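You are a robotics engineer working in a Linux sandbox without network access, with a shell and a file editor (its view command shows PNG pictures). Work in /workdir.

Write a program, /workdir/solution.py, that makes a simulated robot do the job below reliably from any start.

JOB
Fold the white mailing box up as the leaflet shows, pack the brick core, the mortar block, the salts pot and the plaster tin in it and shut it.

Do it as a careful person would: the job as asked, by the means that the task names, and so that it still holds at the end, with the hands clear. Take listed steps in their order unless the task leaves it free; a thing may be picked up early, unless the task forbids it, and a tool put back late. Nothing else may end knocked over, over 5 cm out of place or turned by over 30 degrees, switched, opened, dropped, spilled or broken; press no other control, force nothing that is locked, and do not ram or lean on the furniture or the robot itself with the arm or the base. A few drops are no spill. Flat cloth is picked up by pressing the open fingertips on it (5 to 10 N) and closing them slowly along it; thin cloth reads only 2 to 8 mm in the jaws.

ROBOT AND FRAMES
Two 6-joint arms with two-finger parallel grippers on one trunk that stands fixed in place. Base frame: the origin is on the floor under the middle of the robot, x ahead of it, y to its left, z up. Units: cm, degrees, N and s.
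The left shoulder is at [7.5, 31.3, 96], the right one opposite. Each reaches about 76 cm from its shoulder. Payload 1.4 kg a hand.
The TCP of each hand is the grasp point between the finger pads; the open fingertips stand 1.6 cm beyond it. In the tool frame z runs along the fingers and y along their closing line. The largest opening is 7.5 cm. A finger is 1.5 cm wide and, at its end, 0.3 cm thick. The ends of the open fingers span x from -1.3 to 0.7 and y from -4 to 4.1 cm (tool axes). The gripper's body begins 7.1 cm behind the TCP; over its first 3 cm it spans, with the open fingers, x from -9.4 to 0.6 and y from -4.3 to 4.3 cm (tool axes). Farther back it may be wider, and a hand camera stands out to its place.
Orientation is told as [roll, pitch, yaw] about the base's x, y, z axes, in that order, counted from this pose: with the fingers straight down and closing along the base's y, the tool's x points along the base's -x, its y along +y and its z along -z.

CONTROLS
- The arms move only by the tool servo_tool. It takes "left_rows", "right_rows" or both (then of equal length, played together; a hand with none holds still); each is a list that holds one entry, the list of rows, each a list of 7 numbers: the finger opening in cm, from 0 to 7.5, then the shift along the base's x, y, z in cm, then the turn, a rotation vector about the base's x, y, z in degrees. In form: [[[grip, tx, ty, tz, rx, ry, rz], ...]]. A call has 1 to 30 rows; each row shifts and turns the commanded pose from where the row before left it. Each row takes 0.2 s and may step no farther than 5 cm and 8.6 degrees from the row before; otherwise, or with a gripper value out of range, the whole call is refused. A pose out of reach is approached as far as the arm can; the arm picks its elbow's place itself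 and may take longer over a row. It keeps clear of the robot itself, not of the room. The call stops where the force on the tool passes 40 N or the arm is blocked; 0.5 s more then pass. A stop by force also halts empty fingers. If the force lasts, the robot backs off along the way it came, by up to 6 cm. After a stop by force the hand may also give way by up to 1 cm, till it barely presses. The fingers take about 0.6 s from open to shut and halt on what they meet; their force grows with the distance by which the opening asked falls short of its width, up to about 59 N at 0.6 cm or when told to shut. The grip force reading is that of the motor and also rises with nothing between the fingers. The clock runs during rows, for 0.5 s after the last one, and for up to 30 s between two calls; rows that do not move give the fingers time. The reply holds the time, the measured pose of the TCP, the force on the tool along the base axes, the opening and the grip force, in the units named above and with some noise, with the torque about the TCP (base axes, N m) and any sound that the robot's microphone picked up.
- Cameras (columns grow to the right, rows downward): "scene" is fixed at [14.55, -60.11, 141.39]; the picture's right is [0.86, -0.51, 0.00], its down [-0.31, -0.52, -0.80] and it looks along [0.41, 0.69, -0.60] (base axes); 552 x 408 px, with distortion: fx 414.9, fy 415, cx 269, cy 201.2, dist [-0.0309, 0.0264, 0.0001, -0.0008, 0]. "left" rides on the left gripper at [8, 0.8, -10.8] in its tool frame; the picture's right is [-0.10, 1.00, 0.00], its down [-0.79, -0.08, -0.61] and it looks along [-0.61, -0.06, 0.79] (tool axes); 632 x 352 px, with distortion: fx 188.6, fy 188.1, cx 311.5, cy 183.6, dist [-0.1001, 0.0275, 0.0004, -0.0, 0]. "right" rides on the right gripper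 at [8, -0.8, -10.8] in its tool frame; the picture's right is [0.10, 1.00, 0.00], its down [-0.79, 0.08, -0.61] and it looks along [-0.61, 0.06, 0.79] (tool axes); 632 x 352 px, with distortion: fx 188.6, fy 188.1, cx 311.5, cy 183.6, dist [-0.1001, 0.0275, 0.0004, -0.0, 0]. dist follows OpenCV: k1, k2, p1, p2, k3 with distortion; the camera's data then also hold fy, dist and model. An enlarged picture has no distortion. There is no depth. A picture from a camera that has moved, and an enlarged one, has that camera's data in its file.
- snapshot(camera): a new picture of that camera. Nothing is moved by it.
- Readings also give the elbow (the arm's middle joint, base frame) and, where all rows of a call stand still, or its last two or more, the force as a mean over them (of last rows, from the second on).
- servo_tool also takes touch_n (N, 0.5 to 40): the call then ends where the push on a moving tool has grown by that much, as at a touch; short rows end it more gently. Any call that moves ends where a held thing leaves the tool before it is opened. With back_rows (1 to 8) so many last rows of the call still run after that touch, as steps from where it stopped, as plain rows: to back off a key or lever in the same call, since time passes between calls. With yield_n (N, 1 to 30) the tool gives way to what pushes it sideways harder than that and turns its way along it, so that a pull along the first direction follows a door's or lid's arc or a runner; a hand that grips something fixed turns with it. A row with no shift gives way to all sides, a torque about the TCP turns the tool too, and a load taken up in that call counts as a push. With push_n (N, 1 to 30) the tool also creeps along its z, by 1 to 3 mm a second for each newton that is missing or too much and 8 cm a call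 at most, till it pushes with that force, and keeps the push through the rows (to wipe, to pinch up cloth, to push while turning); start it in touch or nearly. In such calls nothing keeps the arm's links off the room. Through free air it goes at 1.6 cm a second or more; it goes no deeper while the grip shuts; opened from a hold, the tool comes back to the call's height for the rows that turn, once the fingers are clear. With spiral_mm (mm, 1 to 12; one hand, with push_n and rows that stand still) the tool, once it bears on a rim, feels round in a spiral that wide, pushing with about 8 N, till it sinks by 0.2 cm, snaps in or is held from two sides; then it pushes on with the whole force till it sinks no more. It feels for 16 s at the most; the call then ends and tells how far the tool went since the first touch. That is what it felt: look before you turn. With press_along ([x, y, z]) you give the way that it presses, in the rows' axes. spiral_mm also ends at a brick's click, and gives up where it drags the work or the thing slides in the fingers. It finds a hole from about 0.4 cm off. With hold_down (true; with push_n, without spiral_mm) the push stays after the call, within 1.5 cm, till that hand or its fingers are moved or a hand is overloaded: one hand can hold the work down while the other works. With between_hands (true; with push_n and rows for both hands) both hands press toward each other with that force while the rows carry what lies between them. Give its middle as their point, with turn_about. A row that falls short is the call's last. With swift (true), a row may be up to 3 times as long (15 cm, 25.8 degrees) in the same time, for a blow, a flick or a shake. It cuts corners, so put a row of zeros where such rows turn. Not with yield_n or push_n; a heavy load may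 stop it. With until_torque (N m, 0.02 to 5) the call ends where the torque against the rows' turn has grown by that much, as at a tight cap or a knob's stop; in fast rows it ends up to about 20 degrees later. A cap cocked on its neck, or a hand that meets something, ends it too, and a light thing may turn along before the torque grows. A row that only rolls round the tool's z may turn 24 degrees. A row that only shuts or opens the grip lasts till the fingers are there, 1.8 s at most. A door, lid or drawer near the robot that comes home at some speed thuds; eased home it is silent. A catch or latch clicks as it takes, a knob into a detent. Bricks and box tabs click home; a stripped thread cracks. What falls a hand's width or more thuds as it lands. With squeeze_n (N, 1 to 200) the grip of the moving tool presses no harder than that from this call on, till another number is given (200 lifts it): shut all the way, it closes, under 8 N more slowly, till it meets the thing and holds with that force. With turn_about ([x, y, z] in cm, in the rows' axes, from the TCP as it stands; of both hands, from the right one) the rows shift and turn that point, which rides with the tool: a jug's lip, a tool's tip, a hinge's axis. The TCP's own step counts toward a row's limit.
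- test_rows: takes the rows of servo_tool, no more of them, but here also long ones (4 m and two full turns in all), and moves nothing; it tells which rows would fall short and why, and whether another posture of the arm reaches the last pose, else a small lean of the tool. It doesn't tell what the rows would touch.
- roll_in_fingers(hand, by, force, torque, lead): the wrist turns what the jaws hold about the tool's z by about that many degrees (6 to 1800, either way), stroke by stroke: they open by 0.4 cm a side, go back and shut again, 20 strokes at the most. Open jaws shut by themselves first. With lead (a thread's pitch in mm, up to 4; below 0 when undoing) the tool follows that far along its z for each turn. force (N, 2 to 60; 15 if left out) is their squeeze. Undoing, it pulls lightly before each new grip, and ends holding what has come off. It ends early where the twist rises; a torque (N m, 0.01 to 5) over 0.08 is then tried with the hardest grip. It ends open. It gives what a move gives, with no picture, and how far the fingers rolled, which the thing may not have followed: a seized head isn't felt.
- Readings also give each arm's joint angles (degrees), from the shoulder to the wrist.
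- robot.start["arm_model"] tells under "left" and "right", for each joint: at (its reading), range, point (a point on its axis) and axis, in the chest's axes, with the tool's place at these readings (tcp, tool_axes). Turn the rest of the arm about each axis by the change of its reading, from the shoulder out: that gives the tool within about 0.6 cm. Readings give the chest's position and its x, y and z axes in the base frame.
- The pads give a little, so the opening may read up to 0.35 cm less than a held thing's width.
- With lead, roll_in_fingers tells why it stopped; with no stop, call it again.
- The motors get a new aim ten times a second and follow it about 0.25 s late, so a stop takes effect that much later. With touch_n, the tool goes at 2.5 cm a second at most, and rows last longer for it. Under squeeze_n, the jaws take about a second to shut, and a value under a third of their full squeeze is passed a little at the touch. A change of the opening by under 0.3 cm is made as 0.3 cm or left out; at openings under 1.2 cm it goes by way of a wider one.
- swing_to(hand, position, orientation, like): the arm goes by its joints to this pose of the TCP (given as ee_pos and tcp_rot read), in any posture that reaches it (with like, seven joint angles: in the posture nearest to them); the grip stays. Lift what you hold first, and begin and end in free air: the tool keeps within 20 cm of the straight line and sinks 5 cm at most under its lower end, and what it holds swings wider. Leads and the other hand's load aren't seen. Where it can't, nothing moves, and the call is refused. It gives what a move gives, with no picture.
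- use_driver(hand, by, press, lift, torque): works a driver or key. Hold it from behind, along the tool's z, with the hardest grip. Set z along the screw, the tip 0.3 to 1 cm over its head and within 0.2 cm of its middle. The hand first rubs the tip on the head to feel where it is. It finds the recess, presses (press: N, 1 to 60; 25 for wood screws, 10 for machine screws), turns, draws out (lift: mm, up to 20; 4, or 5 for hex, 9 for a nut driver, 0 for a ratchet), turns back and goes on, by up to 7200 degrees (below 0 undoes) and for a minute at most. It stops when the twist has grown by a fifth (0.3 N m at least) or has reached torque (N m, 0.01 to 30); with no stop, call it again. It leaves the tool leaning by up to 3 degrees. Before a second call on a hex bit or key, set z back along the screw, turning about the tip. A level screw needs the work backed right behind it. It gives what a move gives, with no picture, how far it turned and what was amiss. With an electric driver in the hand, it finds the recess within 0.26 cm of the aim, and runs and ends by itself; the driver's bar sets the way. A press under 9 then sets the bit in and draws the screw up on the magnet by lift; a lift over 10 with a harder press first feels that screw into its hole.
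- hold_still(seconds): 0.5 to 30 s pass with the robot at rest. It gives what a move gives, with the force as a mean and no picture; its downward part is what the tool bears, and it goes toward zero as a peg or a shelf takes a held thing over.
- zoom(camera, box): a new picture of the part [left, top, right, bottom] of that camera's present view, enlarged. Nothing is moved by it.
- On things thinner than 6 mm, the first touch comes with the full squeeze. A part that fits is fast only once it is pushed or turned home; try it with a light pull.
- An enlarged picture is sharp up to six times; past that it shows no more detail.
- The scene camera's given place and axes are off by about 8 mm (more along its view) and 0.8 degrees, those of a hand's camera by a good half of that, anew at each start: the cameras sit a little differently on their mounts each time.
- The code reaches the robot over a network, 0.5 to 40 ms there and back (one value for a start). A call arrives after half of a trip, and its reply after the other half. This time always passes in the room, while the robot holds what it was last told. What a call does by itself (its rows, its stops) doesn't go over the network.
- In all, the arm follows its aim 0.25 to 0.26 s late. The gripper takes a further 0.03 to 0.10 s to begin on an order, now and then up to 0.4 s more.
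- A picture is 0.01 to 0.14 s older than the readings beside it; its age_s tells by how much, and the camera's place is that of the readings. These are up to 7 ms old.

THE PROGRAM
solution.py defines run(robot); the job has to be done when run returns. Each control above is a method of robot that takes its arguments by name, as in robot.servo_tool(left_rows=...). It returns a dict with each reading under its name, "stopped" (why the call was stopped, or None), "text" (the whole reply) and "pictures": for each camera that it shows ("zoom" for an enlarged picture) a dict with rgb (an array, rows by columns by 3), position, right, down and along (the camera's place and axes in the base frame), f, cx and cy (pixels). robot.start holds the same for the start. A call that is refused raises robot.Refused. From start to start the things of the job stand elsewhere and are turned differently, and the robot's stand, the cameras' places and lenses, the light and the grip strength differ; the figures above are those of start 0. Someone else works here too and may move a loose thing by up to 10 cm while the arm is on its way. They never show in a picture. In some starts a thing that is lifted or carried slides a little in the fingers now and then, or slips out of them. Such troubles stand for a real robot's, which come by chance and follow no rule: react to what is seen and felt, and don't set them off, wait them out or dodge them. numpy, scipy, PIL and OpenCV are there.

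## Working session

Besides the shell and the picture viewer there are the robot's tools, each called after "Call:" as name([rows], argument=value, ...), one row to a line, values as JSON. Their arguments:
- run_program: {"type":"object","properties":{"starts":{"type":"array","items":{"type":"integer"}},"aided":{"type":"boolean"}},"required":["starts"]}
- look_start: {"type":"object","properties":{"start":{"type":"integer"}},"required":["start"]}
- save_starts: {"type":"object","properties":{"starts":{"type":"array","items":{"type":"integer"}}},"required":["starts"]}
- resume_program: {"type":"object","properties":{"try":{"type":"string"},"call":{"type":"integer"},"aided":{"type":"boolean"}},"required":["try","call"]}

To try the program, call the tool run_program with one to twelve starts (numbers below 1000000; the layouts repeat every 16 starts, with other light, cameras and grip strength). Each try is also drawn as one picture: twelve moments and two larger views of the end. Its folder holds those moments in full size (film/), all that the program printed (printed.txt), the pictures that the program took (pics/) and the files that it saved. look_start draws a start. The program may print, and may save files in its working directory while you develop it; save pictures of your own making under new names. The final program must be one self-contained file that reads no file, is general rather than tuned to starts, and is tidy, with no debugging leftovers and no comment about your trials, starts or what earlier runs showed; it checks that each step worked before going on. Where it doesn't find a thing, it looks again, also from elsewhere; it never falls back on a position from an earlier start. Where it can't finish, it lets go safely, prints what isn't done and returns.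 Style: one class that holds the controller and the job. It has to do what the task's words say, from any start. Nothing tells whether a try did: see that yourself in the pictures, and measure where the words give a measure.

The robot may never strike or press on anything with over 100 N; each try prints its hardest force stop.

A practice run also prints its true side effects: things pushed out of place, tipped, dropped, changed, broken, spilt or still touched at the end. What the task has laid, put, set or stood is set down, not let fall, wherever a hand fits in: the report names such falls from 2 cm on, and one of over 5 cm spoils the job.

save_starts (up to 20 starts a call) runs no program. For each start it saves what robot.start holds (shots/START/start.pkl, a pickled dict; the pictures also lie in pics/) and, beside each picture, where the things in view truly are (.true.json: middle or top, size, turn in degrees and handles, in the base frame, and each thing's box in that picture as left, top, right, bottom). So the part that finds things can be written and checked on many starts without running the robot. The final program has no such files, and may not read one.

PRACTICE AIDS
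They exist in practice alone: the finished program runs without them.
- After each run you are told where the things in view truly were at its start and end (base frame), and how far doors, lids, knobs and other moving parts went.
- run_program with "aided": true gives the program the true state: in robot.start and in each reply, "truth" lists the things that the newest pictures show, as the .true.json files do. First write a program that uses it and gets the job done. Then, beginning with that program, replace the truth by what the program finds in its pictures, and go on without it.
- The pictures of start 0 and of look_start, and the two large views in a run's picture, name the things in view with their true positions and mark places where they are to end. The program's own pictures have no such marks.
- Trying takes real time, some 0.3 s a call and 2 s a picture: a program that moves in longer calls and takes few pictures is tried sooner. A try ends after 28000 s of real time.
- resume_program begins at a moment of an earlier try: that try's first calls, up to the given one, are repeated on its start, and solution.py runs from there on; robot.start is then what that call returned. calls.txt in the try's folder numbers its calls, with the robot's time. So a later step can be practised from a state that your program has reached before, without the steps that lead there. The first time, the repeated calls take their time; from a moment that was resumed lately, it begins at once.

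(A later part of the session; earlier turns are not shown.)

```bash
cd /workdir && cat src/b_ctrl.py
```

```text
class BoxPacker:
    """Moves the arms, keeps track of the box and does the job."""

    def __init__(self, robot):
        self.robot = robot
        self.reading = robot.start
        self.random = np.random.default_rng(0)
        self.state = np.zeros(BOX.stop)
        self.state[:44] = ARM_MEAN * 2
        self.state[BOX][:3] = 45, 0, TABLE + HALF
        self.spread = np.diag(np.square(ARM_SPREAD * 2 + [0.8] * 6 + [0.01] * (6 + len(NAMES))))
        self.aim, self.lead, self.now, self.camera_mount = {}, {}, {}, {}
        self.retreat = {hand: [] for hand in HANDS}
        self.held = {hand: None for hand in HANDS}
        self.places, self.headings, self.packed = {}, {}, {}
        self.leaflet, self.table_hue = (np.eye(3), 100 * X), {}
        self.nearest, self.load = 0.0, None
        self.clicks = 0
        self.elbow_room, self.tried, self.shunned = 0.0, [], []
        for hand in HANDS:
            p, R = self.read_pose(hand)
            eye, view = stated_pose(robot.start["pictures"][hand])
            self.camera_mount[hand] = R.T @ (eye - p), R.T @ view
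            self.take_up(hand, p, R)

    # ------------------------------------------------------------ arm model

    def read_pose(self, hand):
        R = Rotation.from_euler("xyz", self.reading[hand + "_tcp_rot"], degrees=True).as_matrix()
        return np.array(self.reading[hand + "_ee_pos"], float), R @ DOWN

    def read_joints(self, hand):
        return arm_joints(hand, *self.read_pose(hand))

    def joint_error(self, hand, q, errors):
        sag = np.zeros(np.broadcast_shapes(q.shape, errors[..., :6].shape))
        sag[..., 1:5] = errors[..., 12:16] * own_weight(hand, q)
        return errors[..., :6] + sag

    def true_links(self, hand, q, errors=None):
        """Where the links really are when the joints read q."""
        errors = self.state[ARM[hand]] if errors is None else errors
        origins, frames = arm_links(hand, q + self.joint_error(hand, q, errors))[:2]
        tilt = turn(errors[..., None, 9:12])
        return apply(tilt, origins - MOUNT[hand]) + MOUNT[hand] + errors[..., None, 6:9], tilt @ frames

    def true_pose(self, hand, q=None, errors=None):
        origins, frames = self.true_links(hand, self.read_joints(hand) if q is None else q, errors)
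        return origins[..., 3, :], frames[..., 3, :, :]

    def joints_for(self, hand, p, R, force=NONE):
        """The readings at which the tool truly has this pose, and the aim that adds the force."""
        errors = self.state[ARM[hand]]
        untilt = turn(-errors[9:12])
        q = arm_joints(hand, apply(untilt, p - errors[6:9] - MOUNT[hand]) + MOUNT[hand], untilt @ R)
        load = joint_load(hand, q, force)
        q = q - self.joint_error(hand, q - errors[:6], errors) + LINK_GIVE * load
        return q, q + SERVO_GIVE * load

    @staticmethod
    def balls(links, gap, which=slice(None)):
        origins, frames = links[:2]
        local = BALLS[which, 1:4] + times(times(gap, BALLS[which, 5] / 2), Y)
        return origins[..., LINK[which], :] + apply(frames[..., LINK[which], :, :], local)

    # ------------------------------------------------------------ moving

    def take_up(self, hand, p, R):
        """Start counting from this commanded pose."""
        self.aim[hand] = p, R
        self.lead[hand] = np.zeros(6)
        gap = min(self.reading[hand + "_finger_gap"], OPEN)
        self.now[hand] = Way(*self.true_pose(hand, arm_joints(hand, p, R)), gap)
        self.retreat[hand] = []

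    def play_rows(self, aims, **options):
        """Play (joint aim, opening) rows for one or both hands. Tells what went wrong, if anything."""
        rows, poses = {hand: [] for hand in aims}, {hand: [self.aim[hand]] for hand in aims}
        for i in range(max(map(len, aims.values()))):
            steps = {}
            for hand, wanted in aims.items():
                q, gap = wanted[min(i, len(wanted) - 1)]
                (p0, R0), (p1, R1) = poses[hand][-1], tool_pose(hand, q)
                steps[hand] = float(np.clip(gap, 0, OPEN)), p1 - p0, rotvec(R1 @ R0.T)
            parts = int(max(max(length(d) / 4.95, length(w) / 8.55) for _, d, w in steps.values())) + 1
            for hand, (gap, d, w) in steps.items():
                p, R = poses[hand][-1]
                rows[hand] += [[gap, *(d / parts).tolist(), *(w / parts).tolist()]] * parts
                poses[hand] += [(p + t * d, turn(w, t) @ R) for t in np.arange(1, parts + 1) / parts]
        for first in range(0, len(rows[hand]), 30):
            self.reading = self.robot.servo_tool(
                **{hand + "_rows": [each[first:first + 30]] for hand, each in rows.items()}, **options)
            self.clicks += self.reading["text"].count("click")
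            if self.reading["stopped"]:
                self.aim = {hand: self.read_pose(hand) for hand in HANDS}
                return self.reading["stopped"]
            short = re.search(r"\(row (\d+): ([^;)]*)", self.reading["text"])
            last = first + (int(short[1]) if short else 30)
            self.aim.update({hand: each[min(last, len(each) - 1)] for hand, each in poses.items()})
            if short:
                return short[2]
        return None

    def send(self, aims, **options):
        meant = {hand: [(arm_joints(hand, *self.aim[hand]), self.now[hand].gap)] for hand in HANDS}
        trouble = self.play_rows(aims, **options)
        if trouble and "left the tool" in trouble and not any(self.held.values()):
            trouble = self.play_rows({**meant, **{hand: rows[-1:] for hand, rows in aims.items()}}, **options)
        if trouble:
            self.elbow_room += 0.8 * ("other arm" in trouble)
            self.recover()
            raise Setback(trouble)

    def recover(self):
        """After a stop the commanded poses are in doubt: stop pushing, let go, rise clear and set them anew."""
        self.held = {hand: name if name in SIZES and self.holds(hand) else None for hand, name in self.held.items()}
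        gaps = {hand: 0 if self.held[hand] else np.clip(self.reading[hand + "_finger_gap"], 2.5, OPEN) for hand in HANDS}
        self.play_rows({hand: [(self.read_joints(hand), gaps[hand])] * 3 for hand in HANDS})
        for hand in sorted(HANDS, key=lambda hand: -self.read_pose(hand)[0][2]):
            p, R = self.read_pose(hand)
            back = unit(UP - R[:, 2]) * np.clip(TABLE + 16 - p[2], 0, 8)
            self.play_rows({hand: [(arm_joints(hand, p + t * back, R), gaps[hand]) for t in (0.25, 0.5, 0.75, 1)]})
            p, R = self.read_pose(hand)
            try:
                angles = Rotation.from_matrix(R @ DOWN).as_euler("xyz", degrees=True)
                self.reading = self.robot.swing_to(hand=hand, position=p.tolist(), orientation=angles.tolist(),
                                                   like=list(self.reading[hand + "_joint angles"]))
                self.take_up(hand, p, R)
            except self.robot.Refused:
                self.take_up(hand, *self.aim[hand])
            self.now[hand] = self.now[hand]._replace(gap=gaps[hand])

    def holds(self, hand):
        return self.reading[hand + "_finger_gap"] > 2

    def with_lead(self, hand, q, aim, gaps):
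        """Rows whose aims run ahead of the joints by what friction holds them back."""
        rows = []
        for change, target, gap in zip(np.diff(q, axis=0), aim[1:], gaps[1:]):
            self.lead[hand] = np.clip(self.lead[hand] + 3 * change, -FRICTION, FRICTION)
            rows.append((target + self.lead[hand], gap))
        return rows

    def follow(self, paths, **options):
        """Take each hand through its ways on straight lines."""
        aims = {}
        for hand, ways in paths.items():
            dense = [self.now[hand]]
            for b in ways:
                a = dense[-1]
                w = rotvec(b.R @ a.R.T)
                count = int(max(length(b.p - a.p) / b.step, length(w) / min(2.5 * b.step + 1.5, 7),
                                length(b.force - a.force) / 3, abs(b.gap - a.gap) / (1.2 * b.step))) + 1
                dense += [Way(a.p + t * (b.p - a.p), turn(w, t) @ a.R, a.gap + t * (b.gap - a.gap),
                              a.force + t * (b.force - a.force)) for t in np.arange(1, count + 1) / count]
            p, R, gaps, force = (np.array([way[i] for way in dense]) for i in range(4))
            aims[hand] = self.with_lead(hand, *self.joints_for(hand, p, R, force), gaps)
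            self.now[hand] = ways[-1]
        self.send(aims, **options)

    def miss(self, hand):
        """How far the fingertips are from where they were sent."""
        way, q = self.now[hand], self.read_joints(hand)
        p, R = self.true_pose(hand, q - LINK_GIVE * joint_load(hand, q, way.force))
        return p + TIP * R[:, 2] - way.p - TIP * way.R[:, 2]

    def felt(self, hand):
        """The force with which the fingertips push, from how far the joints trail their aims."""
        q = self.read_joints(hand)
        trail = (arm_joints(hand, *self.aim[hand]) - self.lead[hand] - q) / FRICTION
        per_newton = joint_load(hand, q, np.eye(3)) * SERVO_GIVE / FRICTION
        return np.linalg.lstsq(per_newton.T, trail, rcond=None)[0]

    def bearable(self, hand, way):
        """The way with as much of its force as the hand can give from where it is."""
        shares = np.linspace(1, 0.3, 15)
        aims = self.joints_for(hand, way.p, way.R, times(shares, way.force))[1]
        lag = length(tool_pose(hand, aims)[0] - self.read_pose(hand)[0])
        return way._replace(force=way.force * shares[np.argmin(np.maximum(lag, MOST_LAG))])

    def settle(self, hand, tolerance=0.12):
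        """In free air, nudge the joints that friction has left short."""
        way = self.now[hand]
        q = self.joints_for(hand, way.p, way.R)[0]
        for _ in range(4):
            if length(self.miss(hand)) < tolerance:
                return
            reading = self.read_joints(hand)
            error, strain = q - reading, arm_joints(hand, *self.aim[hand]) - reading
            push = np.sign(error) * np.clip(strain * np.sign(error), 0.8 * FRICTION, 1.8 * FRICTION)
            self.lead[hand] = np.where(np.abs(error) > 0.06, push, 0.5 * strain)
            self.send({hand: [(q + self.lead[hand], way.gap)] * 2})

    def travel(self, hand, way):
        """Go to a pose in free air, by the joints and round whatever is in the way."""
        if not self.held[hand] and self.reading[hand + "_finger_gap"] > self.now[hand].gap + 0.18 and self.reading[hand + "_grip_force"] > 15:
            self.note("snagged", hand, self.reading[hand + "_finger_gap"], self.reading[hand + "_grip_force"])
            self.withdraw(hand)
        start = self.joints_for(hand, self.now[hand].p, self.now[hand].R)[0]
        goal = self.joints_for(hand, way.p, way.R)[0]
        gaps = self.now[hand].gap, way.gap
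        t = np.linspace(0, 1, 20)

        def route(bends, t):
            bulges = np.stack([np.sin(np.pi * t) ** 0.8 * (1 - t), np.sin(np.pi * t) ** 0.8 * t], -1)
            return start + times(t, goal - start) + 2 * np.nan_to_num(bulges) @ bends

        def cost(a):
            bends = np.stack(list(a.values()), -1).reshape(-1, 2, 6)
            q = route(bends, t)
            strain, balls = self.strain(hand, q, q, np.interp(t, (0, 1), gaps), [way._replace(box=None, touch=())])
            excess = sum(np.maximum(part - np.interp(t, (0, 0.2, 0.8, 1), (part[0, 0], 0, 0, part[0, -1])), 0)
                         for part in (strain, self.crowding(balls, self.present_balls(OTHER[hand]))))
            return excess.max(1) + 0.002 * length(bends).sum(1)

        ranges = {(i, j): (-r, r) for i in range(2) for j, r in enumerate((25, 35, 35, 40, 40, 30))}
        best = {name: np.zeros(1) for name in ranges}
        if cost(best)[0] > 0.45:
            shrunk = self.random.normal(size=(150, 12)) * np.linspace(0, 15, 150)[:, None]
            worst, best = self.search(cost, ranges, 150, seeds=shrunk)
            if worst > 1.6:
                raise Setback("no free way for the %s hand" % hand)
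        bends = np.reshape(list(best.values()), (2, 6))
        fine = np.linspace(0, 1, 60)
        p, R = tool_pose(hand, route(bends, fine))
        rows = np.maximum(length(np.diff(p, axis=0)) / 4.2, length(rotvec(R[1:] @ inverse(R[:-1]))) / 7.5)
        done = np.append(0, np.cumsum(rows + 1e-6))
        count = int(done[-1]) + 1
        marks = np.append(np.arange(count) / count, 1 - np.array([0.45, 0.15, 0]) / count) * done[-1]
        t = np.interp(marks, done, fine)
        q = route(bends, t)
        self.now[hand] = way
        self.send({hand: self.with_lead(hand, q, q, np.interp(t, (0, 1), gaps))})

    # ------------------------------------------------------------ planning

    @property
    def box(self):
        return self.state[BOX]

    def folded(self, **angles):
        """The state of the box with some creases at other angles."""
        box = self.box.copy()
        for name, angle in angles.items():
            box[CREASE[name]] = angle
        return box

    def present_balls(self, hand):
        way = self.now[hand]
        q, aim = self.joints_for(hand, way.p, way.R, way.force)
        return np.stack([self.balls(links, way.gap, BULK)
                         for links in (self.true_links(hand, q), arm_links(hand, aim))])[:, None, None]

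    def crowding(self, a, b):
        """How close the arms come, truly and as the controller sees them."""
        a, b = a.astype(np.float32), b.astype(np.float32)
        square = dot(a, a)[..., :, None] + dot(b, b)[..., None, :] - 2 * a @ inverse(b)
        radius = RADIUS[BULK].astype(np.float32)
        gap = (np.sqrt(np.abs(square)) - radius - radius[:, None]).min((0, -2, -1)) - self.elbow_room
        return unease((gap - 1.2) / 1.2) + 3 * np.clip(1.6 - gap, 0, 2)

    def samples(self):
        """The middle of each sample whose place is known."""
        inside = {name: self.on_card("base", *spot) + 1.4 * UP for name, spot in self.packed.items()}
        return {**self.places, **inside}

    def leaflet_room(self, points):
        """How far points are from the leaflet, which leans back from its foot."""
        behind, aside, height = np.moveaxis((points - self.leaflet[1]) @ self.leaflet[0], -1, 0)
        lean, width, top = LEAFLET[2]
        beyond = np.array([lean / top * height - behind - 0.5, np.abs(aside) - width - 0.5, height - top])
        return np.sqrt((np.maximum(beyond, 0) ** 2).sum(0)) + np.minimum(beyond.max(0), 0)

    def strain(self, hand, q, aim, gap, ways, slide=None):
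        """For each candidate and way, how near the arm comes to its limits and to the things."""
        balls = self.balls(self.true_links(hand, q), gap)
        commanded = arm_links(hand, aim)
        aimed = self.balls(commanded, gap, BULK)
        radius = RADIUS + 2.8 * (FROM_TIP < 1) * (self.held[hand] in SIZES)
        margin, scale = 0.15 + 0.05 * FROM_TIP, 0.25 + 0.05 * FROM_TIP
        z = balls[..., 2]
        play = np.minimum(np.minimum(aim, q) - LOWEST, HIGHEST - np.maximum(aim, q)).min(-1)
        total = unease(play / 4 - 0.3) + 4 * np.clip(1.5 - play, 0, 3)
        total += unease((MOST_LAG - length(commanded[0][..., 3, :] - tool_pose(hand, q)[0])) / 1.5)
        total += unease((trunk_room(aimed) - RADIUS[BULK]).min(-1) / 1.2 - 1)
        total += unease(((z - TABLE - RADIUS - margin) / scale)[..., FROM_TIP > 1.5].min(-1))
        total += unease(((self.leaflet_room(balls) - radius - margin) / scale).min(-1) - 0.5)
        for name, place in self.samples().items():
            beside = np.maximum(length(balls[..., :2] - place[:2]) - 2.6, 0)
            room = (np.hypot(beside, np.maximum(z - place[2] - 1.5, 0)) - radius - margin) / scale
            total += unease(room.min(-1)) * [name not in way.touch for way in ways]
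        near = LINK > 0
        points = balls[..., near, :]
        if slide:
            points = (points - slide[1][:, None, None]) @ slide[0][:, None]
        for i, way in enumerate(ways):
            column = slice(None) if len(ways) == 1 else slice(i, i + 1)
            R, origin = box_frames(self.box if way.box is None else way.box)
            slack = 9.0
            for k in CARD:
                low, high = BOUNDS[k]
                if R[k][2, 2] > 0.995 and origin[k][2] < TABLE + 1:
                    continue
                local = (points[:, column] - origin[k]) @ R[k]
                room = (length(local - np.clip(local, low, high)) - (radius + margin)[near]) / scale[near]
                if NAMES[k] in way.touch:
                    room = room[..., FROM_TIP[near] > 5 + (NAMES[k] in ("top", "inner", "front"))]
                slack = np.minimum(slack, room.min(-1))
            total[:, column] += unease(slack)
        return total, np.stack([balls[..., BULK, :], aimed])

    def judge(self, hand, ways, count, slide=None):
        p, R, gap, force = (np.stack([np.broadcast_to(way[i], (count,) + shape) for way in ways], 1)
                            for i, shape in enumerate([(3,), (3, 3), (), (3,)]))
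        if slide:
            fixed = np.array([[way.fixed] for way in ways])
            turned, offset = np.where(fixed[..., None], np.eye(3), slide[0][:, None]), slide[1][:, None] * ~fixed
            p, R, force = apply(turned, p) + offset, turned @ R, apply(turned, force)
        strain, balls = self.strain(hand, *self.joints_for(hand, p, R, force), gap, ways, slide)
        return strain.max(1), balls

    def card_strain(self, box, slide):
        """How near the card comes to the robot and the leaflet, and how far it would push the loose samples."""
        R, origin = (part[EDGE_OWNER[::4]] for part in box_frames(box))
        points = (apply(R, EDGE_POINTS[::4]) + origin) @ inverse(slide[0]) + slide[1][:, None]
        total = unease(2 * trunk_room(points).min(-1) - 2) + unease(2 * self.leaflet_room(points).min(-1))
        for place in self.places.values():
            total += 0.5 * unease(length(points - place).min(-1) - 2.6)
        return total

    def search(self, cost, ranges, count, rounds=5, seeds=(), finest=0.27):
        """The cheapest setting of some parameters, by sampling ever closer round the best ones."""
        low, high = np.array(list(ranges.values()), float).T
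        tried = self.random.uniform(low, high, (count, len(low)))
        tried[:len(seeds)] = np.reshape(seeds, (-1, len(low)))
        costs = cost(dict(zip(ranges, tried.T)))
        for i in range(rounds - 1):
            keep = np.argsort(costs)[:max(4, int(24 * 0.1 ** (i / (rounds - 2))))]
            parents = tried[self.random.choice(keep, count)]
            scatter = (high - low) * 0.16 * finest ** (i / (rounds - 2))
            fresh = np.clip(parents + self.random.normal(size=parents.shape) * scatter, low, high)
            tried = np.vstack([tried[keep], fresh])
            costs = np.append(costs[keep], cost(dict(zip(ranges, fresh.T))))
        return costs.min(), dict(zip(ranges, tried[costs.argmin()]))

    def choose(self, roles, may_slide=False, like=None, count=200):
        """The best plan for {hand: (build, ranges)}. build(settings) gives the ways and a dislike for them."""
        def own(settings, owner):
            return {name: value for (whose, name), value in settings.items() if whose == owner}

        def cost(settings):
            size = len(next(iter(settings.values())))
            total, balls, boxes, moving, slide = 0, [], [self.box], [], None
            if may_slide:
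                a = own(settings, "box")
                shift = vec(a["x"], a["y"], 0)
                slide = slid(self.box, shift, a["turn"])
                total = dot(shift, shift) / 200 + (a["turn"] / 35) ** 2
                total = total + self.card_strain(self.box, slid(self.box, shift / 2, a["turn"] / 2))
            for old in self.shunned:
                if set(old) <= set(ranges):
                    apart = np.mean([((settings[key] - old[key]) / (np.ptp(ranges[key]) + 1e-3)) ** 2 for key in old], 0)
                    total = total + 2 * np.exp(-apart / 0.03)
            for hand, (build, _) in roles.items():
                ways, dislike = build(own(settings, hand))
                if len(ways) > 18:
                    ways = ways[:4] + [ways[i] for i in np.linspace(5, len(ways) - 3, 13).round().astype(int)] + ways[-1:]
                still = len(ways) < 5 and len(balls) > 0
                swept = [ways[-1]._replace(box=box) for box in moving[2:-2:2]] if still else []
                strain, filled = self.judge(hand, ways + swept, size, slide)
                total = total + strain + dislike
                balls.append(filled[:, :, :len(ways)])
                moving = [way.box for way in ways if way.box is not None]
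                boxes += moving[::-3]
            if len(balls) == 2:
                worker, helper = balls
                if not still:
                    total = total + self.crowding(worker, helper).max(1)
                else:
                    total = total + np.maximum(self.crowding(worker, helper[:, :, -1:]).max(1),
                                               self.crowding(worker[:, :, -1:], helper).max(1))
            return total + np.max([self.card_strain(box, slide or slid(box, NONE, [0])) for box in boxes], 0)

        ranges = {(hand, name): span for hand, (_, spans) in roles.items() for name, span in spans.items()}
        if may_slide:
            ranges.update({("box", "x"): (max(self.nearest - self.box[0], -12), 12), ("box", "y"): (-14, 14),
                           ("box", "turn"): (-40, 40)})
        seeds = [[like.settings.get(hand, {}).get(name, 0) for hand, name in ranges]] if like else ()
        worst, best = self.search(cost, ranges, count, 9 if may_slide else 5, seeds)
        return Plan(worst, roles, {hand: own(best, hand) for hand in roles}, own(best, "box"))
```

```bash
cd /workdir && cat src/e_job.py
```

```text
    # ------------------------------------------------------------ carrying them out

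    def note(self, *a):
        pass

    def park(self, hand):
        """Take the arm aside, and farther if it is the one that stands in front of the scene camera."""
        side = np.sign(MOUNT[hand][1])
        R = turn(UP, side * (75 if side * self.robot.start["pictures"]["scene"]["position"][1] > 0 else 22))
        self.travel(hand, Way(MOUNT[hand] + R @ (23, 0, 4), R @ DOWN, self.now[hand].gap))

    def let_go(self):
        for hand in HANDS:
            ways, self.retreat[hand] = self.retreat[hand], []
            if ways:
                self.follow({hand: ways})

    def approach(self, hand, ways):
        """Go to the first of these ways, with the other hand clear of all of them."""
        other = OTHER[hand]
        idle = [self.now[other]._replace(box=way.box, touch=()) for way in ways]
        if not self.retreat[other] and (self.judge(other, idle, 1)[0] > 1.5 or self.crowding(
                self.judge(hand, ways, 1)[1], self.present_balls(other)).max() > 0.5):
            self.park(other)
        self.travel(hand, ways[0])

    @staticmethod
    def ways(plan, hand):
        return plan.roles[hand][0](plan.settings[hand])[0]

    def best_plan(self, works, help=None, may_slide=False):
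        plans = [self.choose({hand: work, **({OTHER[hand]: help} if help else {})}, may_slide)
                 for work in works for hand in HANDS]
        plans.sort(key=lambda plan: plan.cost)
        if plans[0].cost > 6 and not may_slide:
            plans = [self.choose(plan.roles, like=plan, count=800) for plan in plans[:2] if plan.cost < 60] or plans
        return min(plans, key=lambda plan: plan.cost)

    def arrange(self, works, help=None, may_slide=True):
        """Plan a step. Where it is awkward, first slide the box to a better place."""
        plan = self.best_plan(works, help)
        self.note("plan", plan)
        if may_slide and plan.cost > 4.5 and self.handles():
            elsewhere = self.best_plan(works, help, True)
            self.note("else", elsewhere)
            if elsewhere.cost < plan.cost - 1.5:
                self.slide(*elsewhere.slide.values())
                plan = self.choose(elsewhere.roles, like=elsewhere)
                self.note("then", plan)
        if plan.cost > 15:
            raise Setback("the hands can't get there")
        self.tried.append({(hand, name): value for hand, each in plan.settings.items() for name, value in each.items()})
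        return plan

    def team_up(self, works, hold=None, may_slide=True):
        """Have one hand hold the box, if need be, and the other wait over its work. Gives that hand and its ways."""
        plan = self.arrange(works, hold, may_slide)
        hand = next(iter(plan.roles))
        if hold:
            holder = OTHER[hand]
            self.approach(holder, self.ways(plan, holder))
            self.look((holder,))
            ways = self.ways(plan, holder)
            force = ways[-1].force
            self.follow({holder: ways[1:-1] + [ways[-1]._replace(force=0.6 * force)]})
            spare = FIRM - length(np.array(self.reading[holder + "_wrist_force"]))
            self.follow({holder: [ways[-1]._replace(force=force * min(1, 0.6 + spare / length(force)))]})
            self.note("holds", length(force), length(np.array(self.reading[holder + "_wrist_force"])))
            self.retreat[holder] = [ways[1]._replace(step=0.2 if ways[1].gap > 5 else 1), ways[0]]
            self.doubt(0.2, 0.5)
        self.approach(hand, self.ways(plan, hand))
        self.look()
        return hand, self.ways(plan, hand)

    def touch_on(self, hand, ways):
        """All ways begin with a hover, a place close by the work and the first touch."""
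        self.follow({hand: ways[1:2]})
        self.settle(hand)
        self.follow({hand: ways[2:3]})

    def leave(self, hand, ways, dwell=0):
        """A crease that is held for a while springs back less."""
        if dwell:
            self.reading = self.robot.hold_still(seconds=dwell)
        self.follow({hand: ways})
        self.let_go()

    def play(self, hand, ways, *stops, dwell=0):
        """Follow the ways in a few goes."""
        self.touch_on(hand, ways)
        for a, b in zip((3,) + stops, stops + (-2,)):
            self.follow({hand: ways[a:b]})
        self.leave(hand, ways[-2:], dwell)

    def pry(self, hand, ways):
        """Press a fingertip against an edge till it pushes just as meant, then lift without a pause."""
        self.touch_on(hand, ways)
        self.follow({hand: ways[3:4]})
        extra = NONE
        for _ in range(3):
            self.follow({hand: [self.bearable(hand, ways[4]._replace(force=ways[4].force + extra))]})
            wrong = (self.felt(hand) - ways[4].force) * (1, 1, 0)
            if length(wrong) < 0.6:
                break
            extra = np.clip(extra - wrong, -2.5, 2.5)
        self.follow({hand: [way._replace(force=way.force + extra) for way in ways[5:-2]]})
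        self.leave(hand, ways[-2:], 8)

    def bend(self, hand, ways, dwell=0):
        """Follow the ways as hard as it takes."""
        self.touch_on(hand, ways)
        self.push_on({hand: ways[3:-2]})
        self.leave(hand, ways[-2:], dwell)

    def twist(self, hand, ways, peak, dwell):
        """Follow the ways of a pinch, with a pause at one of them."""
        self.touch_on(hand, ways)
        self.held[hand] = "card"
        for way in ways[3:peak + 1]:
            self.follow({hand: [way]})
        if dwell:
            self.reading = self.robot.hold_still(seconds=dwell)
        if ways[peak + 1:-2]:
            self.follow({hand: ways[peak + 1:-2]})
        self.held[hand] = None
        self.leave(hand, ways[-2:])

    def push_on(self, paths):
        """Play the ways one by one, pushing harder where the fingertips fall behind."""
        extra = {hand: NONE for hand in paths}
        stages = [dict(zip(paths, ways)) for ways in zip(*paths.values())]
        while stages:
            stage = stages.pop(0)
            for _ in range(3):
                self.follow({hand: [self.bearable(hand, way._replace(force=way.force + extra[hand]))]
                             for hand, way in stage.items()})
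                worst = 0
                for hand, way in stage.items():
                    short = -self.miss(hand)
                    if dot(short, unit(way.force)) < -0.9 and len(paths) == 1:
                        # The card has given way with a jerk: go on from where that has brought the fingers.
                        tip = way.p + TIP * way.R[:, 2] - short
                        apart = [length(later[hand].p + TIP * later[hand].R[:, 2] - tip) for later in stages]
                        stages = stages[np.argmin(apart):] if stages else []
                        extra[hand] = NONE
                        continue
                    short -= way.loose * np.clip(dot(short, way.loose), -0.3, 0.8)
                    more = 0.85 * extra[hand] + np.clip(short, -1.5, 1.5) * (1.0, 1.0, 3.0)
                    extra[hand] = more * min(1, 1 / (length(more / (5, 5, 16)) + 1e-9))
                    worst = max(worst, length(short * (1, 1, 1.5)))
                if worst < (0.8 if stages else 0.45):
                    break
            if worst > 2.7 or max(length(np.array(self.reading[hand + "_wrist_force"])) for hand in paths) > FIRM:
                for hand in paths:
                    self.withdraw(hand)
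                raise Setback("the card didn't move as it should")

    def withdraw(self, hand):
        """Stop pushing and draw the fingers back."""
        p, R = self.true_pose(hand)
        gap = self.reading[hand + "_finger_gap"]
        gap = min(gap + 2.5, OPEN) if gap > 0.15 else 0.0
        self.follow({hand: [Way(p, R, gap, step=1), Way(p + 7 * unit(UP - R[:, 2]), R, gap, step=1.5)]})

    # ------------------------------------------------------------ the steps

    def calibrate(self):
        """Look at the flat card with each hand from varied postures."""
        for hand in HANDS:
            seen = []

            def build(a):
                R = turn(vec(a["about x"], a["about y"], 0)) @ turn(UP, a["heading"]) @ DOWN
                p = vec(self.box[0] + a["x"], self.box[1] + a["y"] * np.sign(MOUNT[hand][1]), TABLE + a["z"])
                at, axis = self.camera_mount[hand]
                facing = dot(apply(R, axis[:, 2]), unit(self.on_card("base", 0, 4) - p - apply(R, at)))
                wrist = arm_joints(hand, p, R)[..., 3:] / (25, 25, 60)
                alike = sum(np.exp(-dot(wrist - old, wrist - old) / 2) for old in seen)
                return [Way(p, R, 0.0)], alike + 3 * (1 - facing)

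            ranges = {"x": (-12, 6), "y": (-5, 16), "z": (8, 16), "about x": (-35, 35), "about y": (-35, 35),
                      "heading": (-180, 180)}
            ways = []
            for _ in range(6):
                ways += self.ways(self.choose({hand: (build, ranges)}, count=120), hand)
                seen.append(arm_joints(hand, *ways[-1][:2])[3:] / (25, 25, 60))
            for i in np.argsort([wrist[2] for wrist in seen]):
                self.approach(hand, [ways[i]])
                self.look((hand,))
            self.park(hand)

    def survey(self):
        for hand in HANDS:
            self.park(hand)
        self.find_card()
        self.nearest = self.box[0] - 8
        self.calibrate()
        self.find_things()

    def handles(self, stages=None):
        """The ways in which the box can be taken hold of as it is now."""
        if self.clicks >= 2:
            return [self.handling(stages)]
        return [self.towing(side, stages) for side in ("side+", "side-") if self.angle(side) > 55]

    def slide(self, x, y, angle):
        """Shift and turn the box on the table."""
        pose = [0, 1, 5]
        goal = self.box[pose] + (x, y, angle)

        def stages():
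            boxes = np.tile(self.box, (5, 1))
            boxes[:, pose] = np.linspace(self.box[pose], goal, 5)
            return list(boxes)

        self.twist(*self.team_up(self.handles(stages), may_slide=False), 6, 0)
        self.box[pose] = goal
        self.doubt(1.5, 4)
        self.check()

    def raise_side(self, side):
        s = PANELS[side].outward[0]
        us = sorted((s, -5.5 * s))
        if self.angle(side) < 13:
            self.pry(*self.team_up([self.prying(side)], self.pressing(us, (-3.5, 3.5), 25, (2.5 * s, 0))))
            self.check(**{side: 24})
        if self.angle(side) >= 13:
            work = self.pushing(side, (-5, 5), 151, 18, 2.0, 1.3)
            self.bend(*self.team_up([work], self.pressing(us, (-3.5, 3.5), 24)), dwell=12)
            self.check(**{side: 88}, **{ear: -22 for ear in NAMES if PANELS[ear].parent == side})

    def fold_ear(self, ear):
        self.bend(*self.team_up([self.poking(ear, 150)], self.pressing((-6, 6), (-6, 6), 15)), dwell=12)
        self.check(**{ear: 88, PANELS[ear].parent: 87})

    def square_side(self, side):
        hold = self.pressing((-6, 6), (-5, 5), 15)
        self.play(*self.team_up([self.pushing(side, (-5, 5), 95, 18)], hold))
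        self.check(**{side: 88})

    def raise_front(self, front):
        if self.angle(front) < 12:
            self.twist(*self.team_up([self.bowing(side) for side in ("side+", "side-")]), 10, 10)
            self.check(front=24)
        if self.angle(front) >= 9:
            work = self.pushing(front, (-2, 2), 100, 26, 4.5, 4.5)
            self.bend(*self.team_up([work], self.pressing((-3, 3), (0, 4), 19)), dwell=10)
            self.check(front=52, top=self.angle("top") + 5, inner=3)

    def rock(self, hand):
        """Rock the fingers that pinch the double wall inwards, which shears the inner wall down into its slots."""
        pinch = self.now[hand]._replace(force=-9 * UP, step=0.5)
        pivot = pinch.p + 0.5 * UP

        def rocked(angle):
            R = turn(self.hinge("front")[1], -angle)
            return pinch._replace(p=pivot + R @ (pinch.p - pivot), R=R @ pinch.R)

        most = min((10, 17, 24), key=lambda angle: self.judge(hand, [rocked(angle)], 1)[0][0] - angle / 10)
        if self.crowding(self.judge(hand, [rocked(most)], 1)[1], self.present_balls(OTHER[hand])).max() > 0.5:
            self.park(OTHER[hand])
        for angle in (0, most / 2, most):
            if self.clicks < 2 and self.reading[hand + "_finger_gap"] < 1.25:
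                self.follow({hand: [rocked(angle)] * 2}, squeeze_n=14)
                self.note("rock", angle, self.reading[hand + "_finger_gap"], self.reading[hand + "_grip_force"])

    def roll_front(self):
        if self.angle("top") + self.angle("inner") < 150:
            hand, ways = self.team_up([self.rolling()], self.pressing((-3, 3), (2, 5), 19))
            self.touch_on(hand, ways)
            self.push_on({hand: ways[3:-3]})
            for _ in range(4):
                self.follow({hand: [ways[-3]._replace(gap=1.9), ways[-3]._replace(gap=0)]})
                self.reading = self.robot.hold_still(seconds=1)
                self.note("gap", self.reading[hand + "_finger_gap"], self.reading[hand + "_grip_force"])
                if self.reading[hand + "_finger_gap"] < 0.95:
                    break
            else:
                self.withdraw(hand)
                raise Setback("the inner wall doesn't close")
            self.let_go()
            self.rock(hand)
            self.follow({hand: [self.now[hand]._replace(force=NONE, gap=1.5, step=0.3)]}, squeeze_n=200)
            self.follow({hand: ways[-2:]})
            self.check(front=90, top=90 if self.clicks >= 2 else 75, inner=90 if self.clicks >= 2 else 105)
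        if self.angle("top") + self.angle("inner") >= 150 and self.clicks < 2:
            self.play(*self.team_up([self.seating()]))
            self.check(front=90, top=90, inner=90)

    def raise_back(self, back):
        self.twist(*self.team_up([self.handling(lambda: self.tipped(back, 75), -2 * UP)]), 10, 10)
        self.check(back=31, lid=0)

    def fold_wing(self, wing):
        works = [self.winging(wing, back) for back in (35, 55)]
        self.twist(*self.team_up(works, self.pressing((-6, 6), (-4.5, -1), 15)), 8, 12)
        self.check(**{wing: 92, "back": 32, "lid": 0, "flap": 0})

    def fold_flap(self, flap):
        self.twist(*self.team_up([self.flapping(back) for back in (20, 32)], self.clamping()), 8, 10)
        self.check(flap=67, back=25, lid=0)

    def pick_up(self, name):
        """Go over a sample till it is seen to be where it was thought, and take it."""
        for _ in range(4):
            if name not in self.places:
                self.find_things()
            free = [spot for spot in SPOTS if all(length(spot - other) > 3 for other in self.packed.values())]
            plan = self.arrange([self.carrying(name, spot) for spot in free])
            hand, planned = next(iter(plan.roles)), self.places[name]
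            self.approach(hand, self.ways(plan, hand))
            self.find_things()
            if length(self.places[name] - planned) < 2:
                break
        else:
            raise Setback("the %s keeps moving" % name)
        middle = self.ways(plan, hand)[6].p
        spot = min(free, key=lambda spot: length(self.on_card("base", *spot) - middle))
        self.load = self.choose({hand: self.carrying(name, spot)}, like=plan)
        ways = self.ways(self.load, hand)
        self.travel(hand, ways[0])
        self.settle(hand, 0.25)
        self.follow({hand: ways[1:2]})
        self.settle(hand, 0.25)
        self.follow({hand: ways[2:3]}, squeeze_n=15)
        del self.places[name]
        if abs(self.reading[hand + "_finger_gap"] - SIZES[name][0]) > 1:
            self.follow({hand: ways[1::-1]}, squeeze_n=200)
            raise Setback("the %s isn't in the fingers as it should be" % name)
        self.held[hand] = name
        self.follow({hand: ways[3:4]})

    def pack(self, name):
        if name not in self.held.values():
            self.pick_up(name)
        hand = next(iter(self.load.roles))
        self.travel(hand, self.ways(self.load, hand)[4])
        self.doubt(0.5, 2)
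        self.look()
        ways = self.ways(self.load, hand)
        self.follow({hand: [way._replace(gap=0) for way in ways[4:7]]})
        still_held, self.held[hand] = self.holds(hand), None
        self.follow({hand: [ways[6]._replace(force=NONE, step=1)]}, squeeze_n=200)
        self.follow({hand: ways[7:]})
        if still_held:
            self.packed[name] = (turn(UP, -self.box[5]) @ (ways[6].p - self.box[:3]))[:2]
        self.check()

    def shut(self):
        plan = self.arrange([self.closing()], self.tucking())
        hand, other = plan.roles
        self.approach(other, self.ways(plan, other))
        self.travel(hand, self.ways(plan, hand)[0])
        self.look()
        ways = {each: self.ways(plan, each) for each in HANDS}
        for each in (other, hand):
            self.touch_on(each, ways[each])
        self.push_on({hand: ways[hand][3:12]})
        self.follow({hand: ways[hand][12:15]})
        self.follow({other: ways[other][12:14]})
        self.settle(other)
        self.push_on({each: ways[each][14:-2] for each in HANDS})
        self.leave(hand, ways[hand][-2:], 8)
        self.leave(other, ways[other][-2:])
        self.check(lid=93, back=88, flap=86)

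    # ------------------------------------------------------------ the job

    def persist(self, step, *arguments, done, enough=None, tries=10):
        """Repeat a step, each time in another way, till it has worked. From the third try on, less is enough."""
        self.elbow_room, self.tried = 0.0, []
        for attempt in range(tries + 1):
            if done() or (attempt >= 2 and enough and enough()):
                return
            if attempt < tries:
                self.shunned = list(self.tried)
                try:
                    self.note("try", step.__name__, *arguments)
                    step(*arguments)
                except Setback as setback:
                    self.note("setback", setback)
                    self.let_go()
                    self.check()
        raise Unfinished(" ".join([step.__name__.replace("_", " "), *arguments]))

    def fold(self, step, name, good, enough):
        self.persist(step, name, done=lambda: self.angle(name) >= good, enough=lambda: self.angle(name) >= enough)

    def by_ease(self, kind):
        """The panels of a kind that are still to be folded, the handiest first."""
        return sorted((name for name in NAMES if kind in name),
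                      key=lambda name: (self.angle(name) > 60, abs(self.hinge(name)[0][0] - 37)))

    def steps(self):
        S = [self.survey]
        S += [lambda i=i: self.fold(self.raise_side, self.by_ease("side")[0], 80, 70) for i in range(2)]
        S += [lambda n=n: self.fold(self.fold_ear, n, 80, 70) for n in NAMES if "ear" in n]
        S += [lambda n=n: self.fold(self.square_side, n, 83, 70) for n in ("side+", "side-")]
        S += [lambda: self.fold(self.raise_front, "front", 40, 30)]
        S += [lambda: self.persist(self.roll_front, done=lambda: self.clicks >= 2)]
        S += [lambda: self.fold(self.raise_back, "back", 22, 15)]
        S += [lambda n=n: self.fold(self.fold_wing, n, 86, 82) for n in ("wing+", "wing-")]
        S += [lambda: self.fold(self.fold_flap, "flap", 58, 50)]
        S += [lambda n=n: self.persist(self.pack, n, done=lambda: n in self.packed) for n in SIZES]
        S += [lambda: self.persist(self.shut, done=lambda: self.angle("back") + self.angle("lid") > 170, tries=2)]
        S += [lambda: [self.park(hand) for hand in HANDS]]
        return S


def run(robot):
    job = BoxPacker(robot)
    for step in job.steps():
        step()
```

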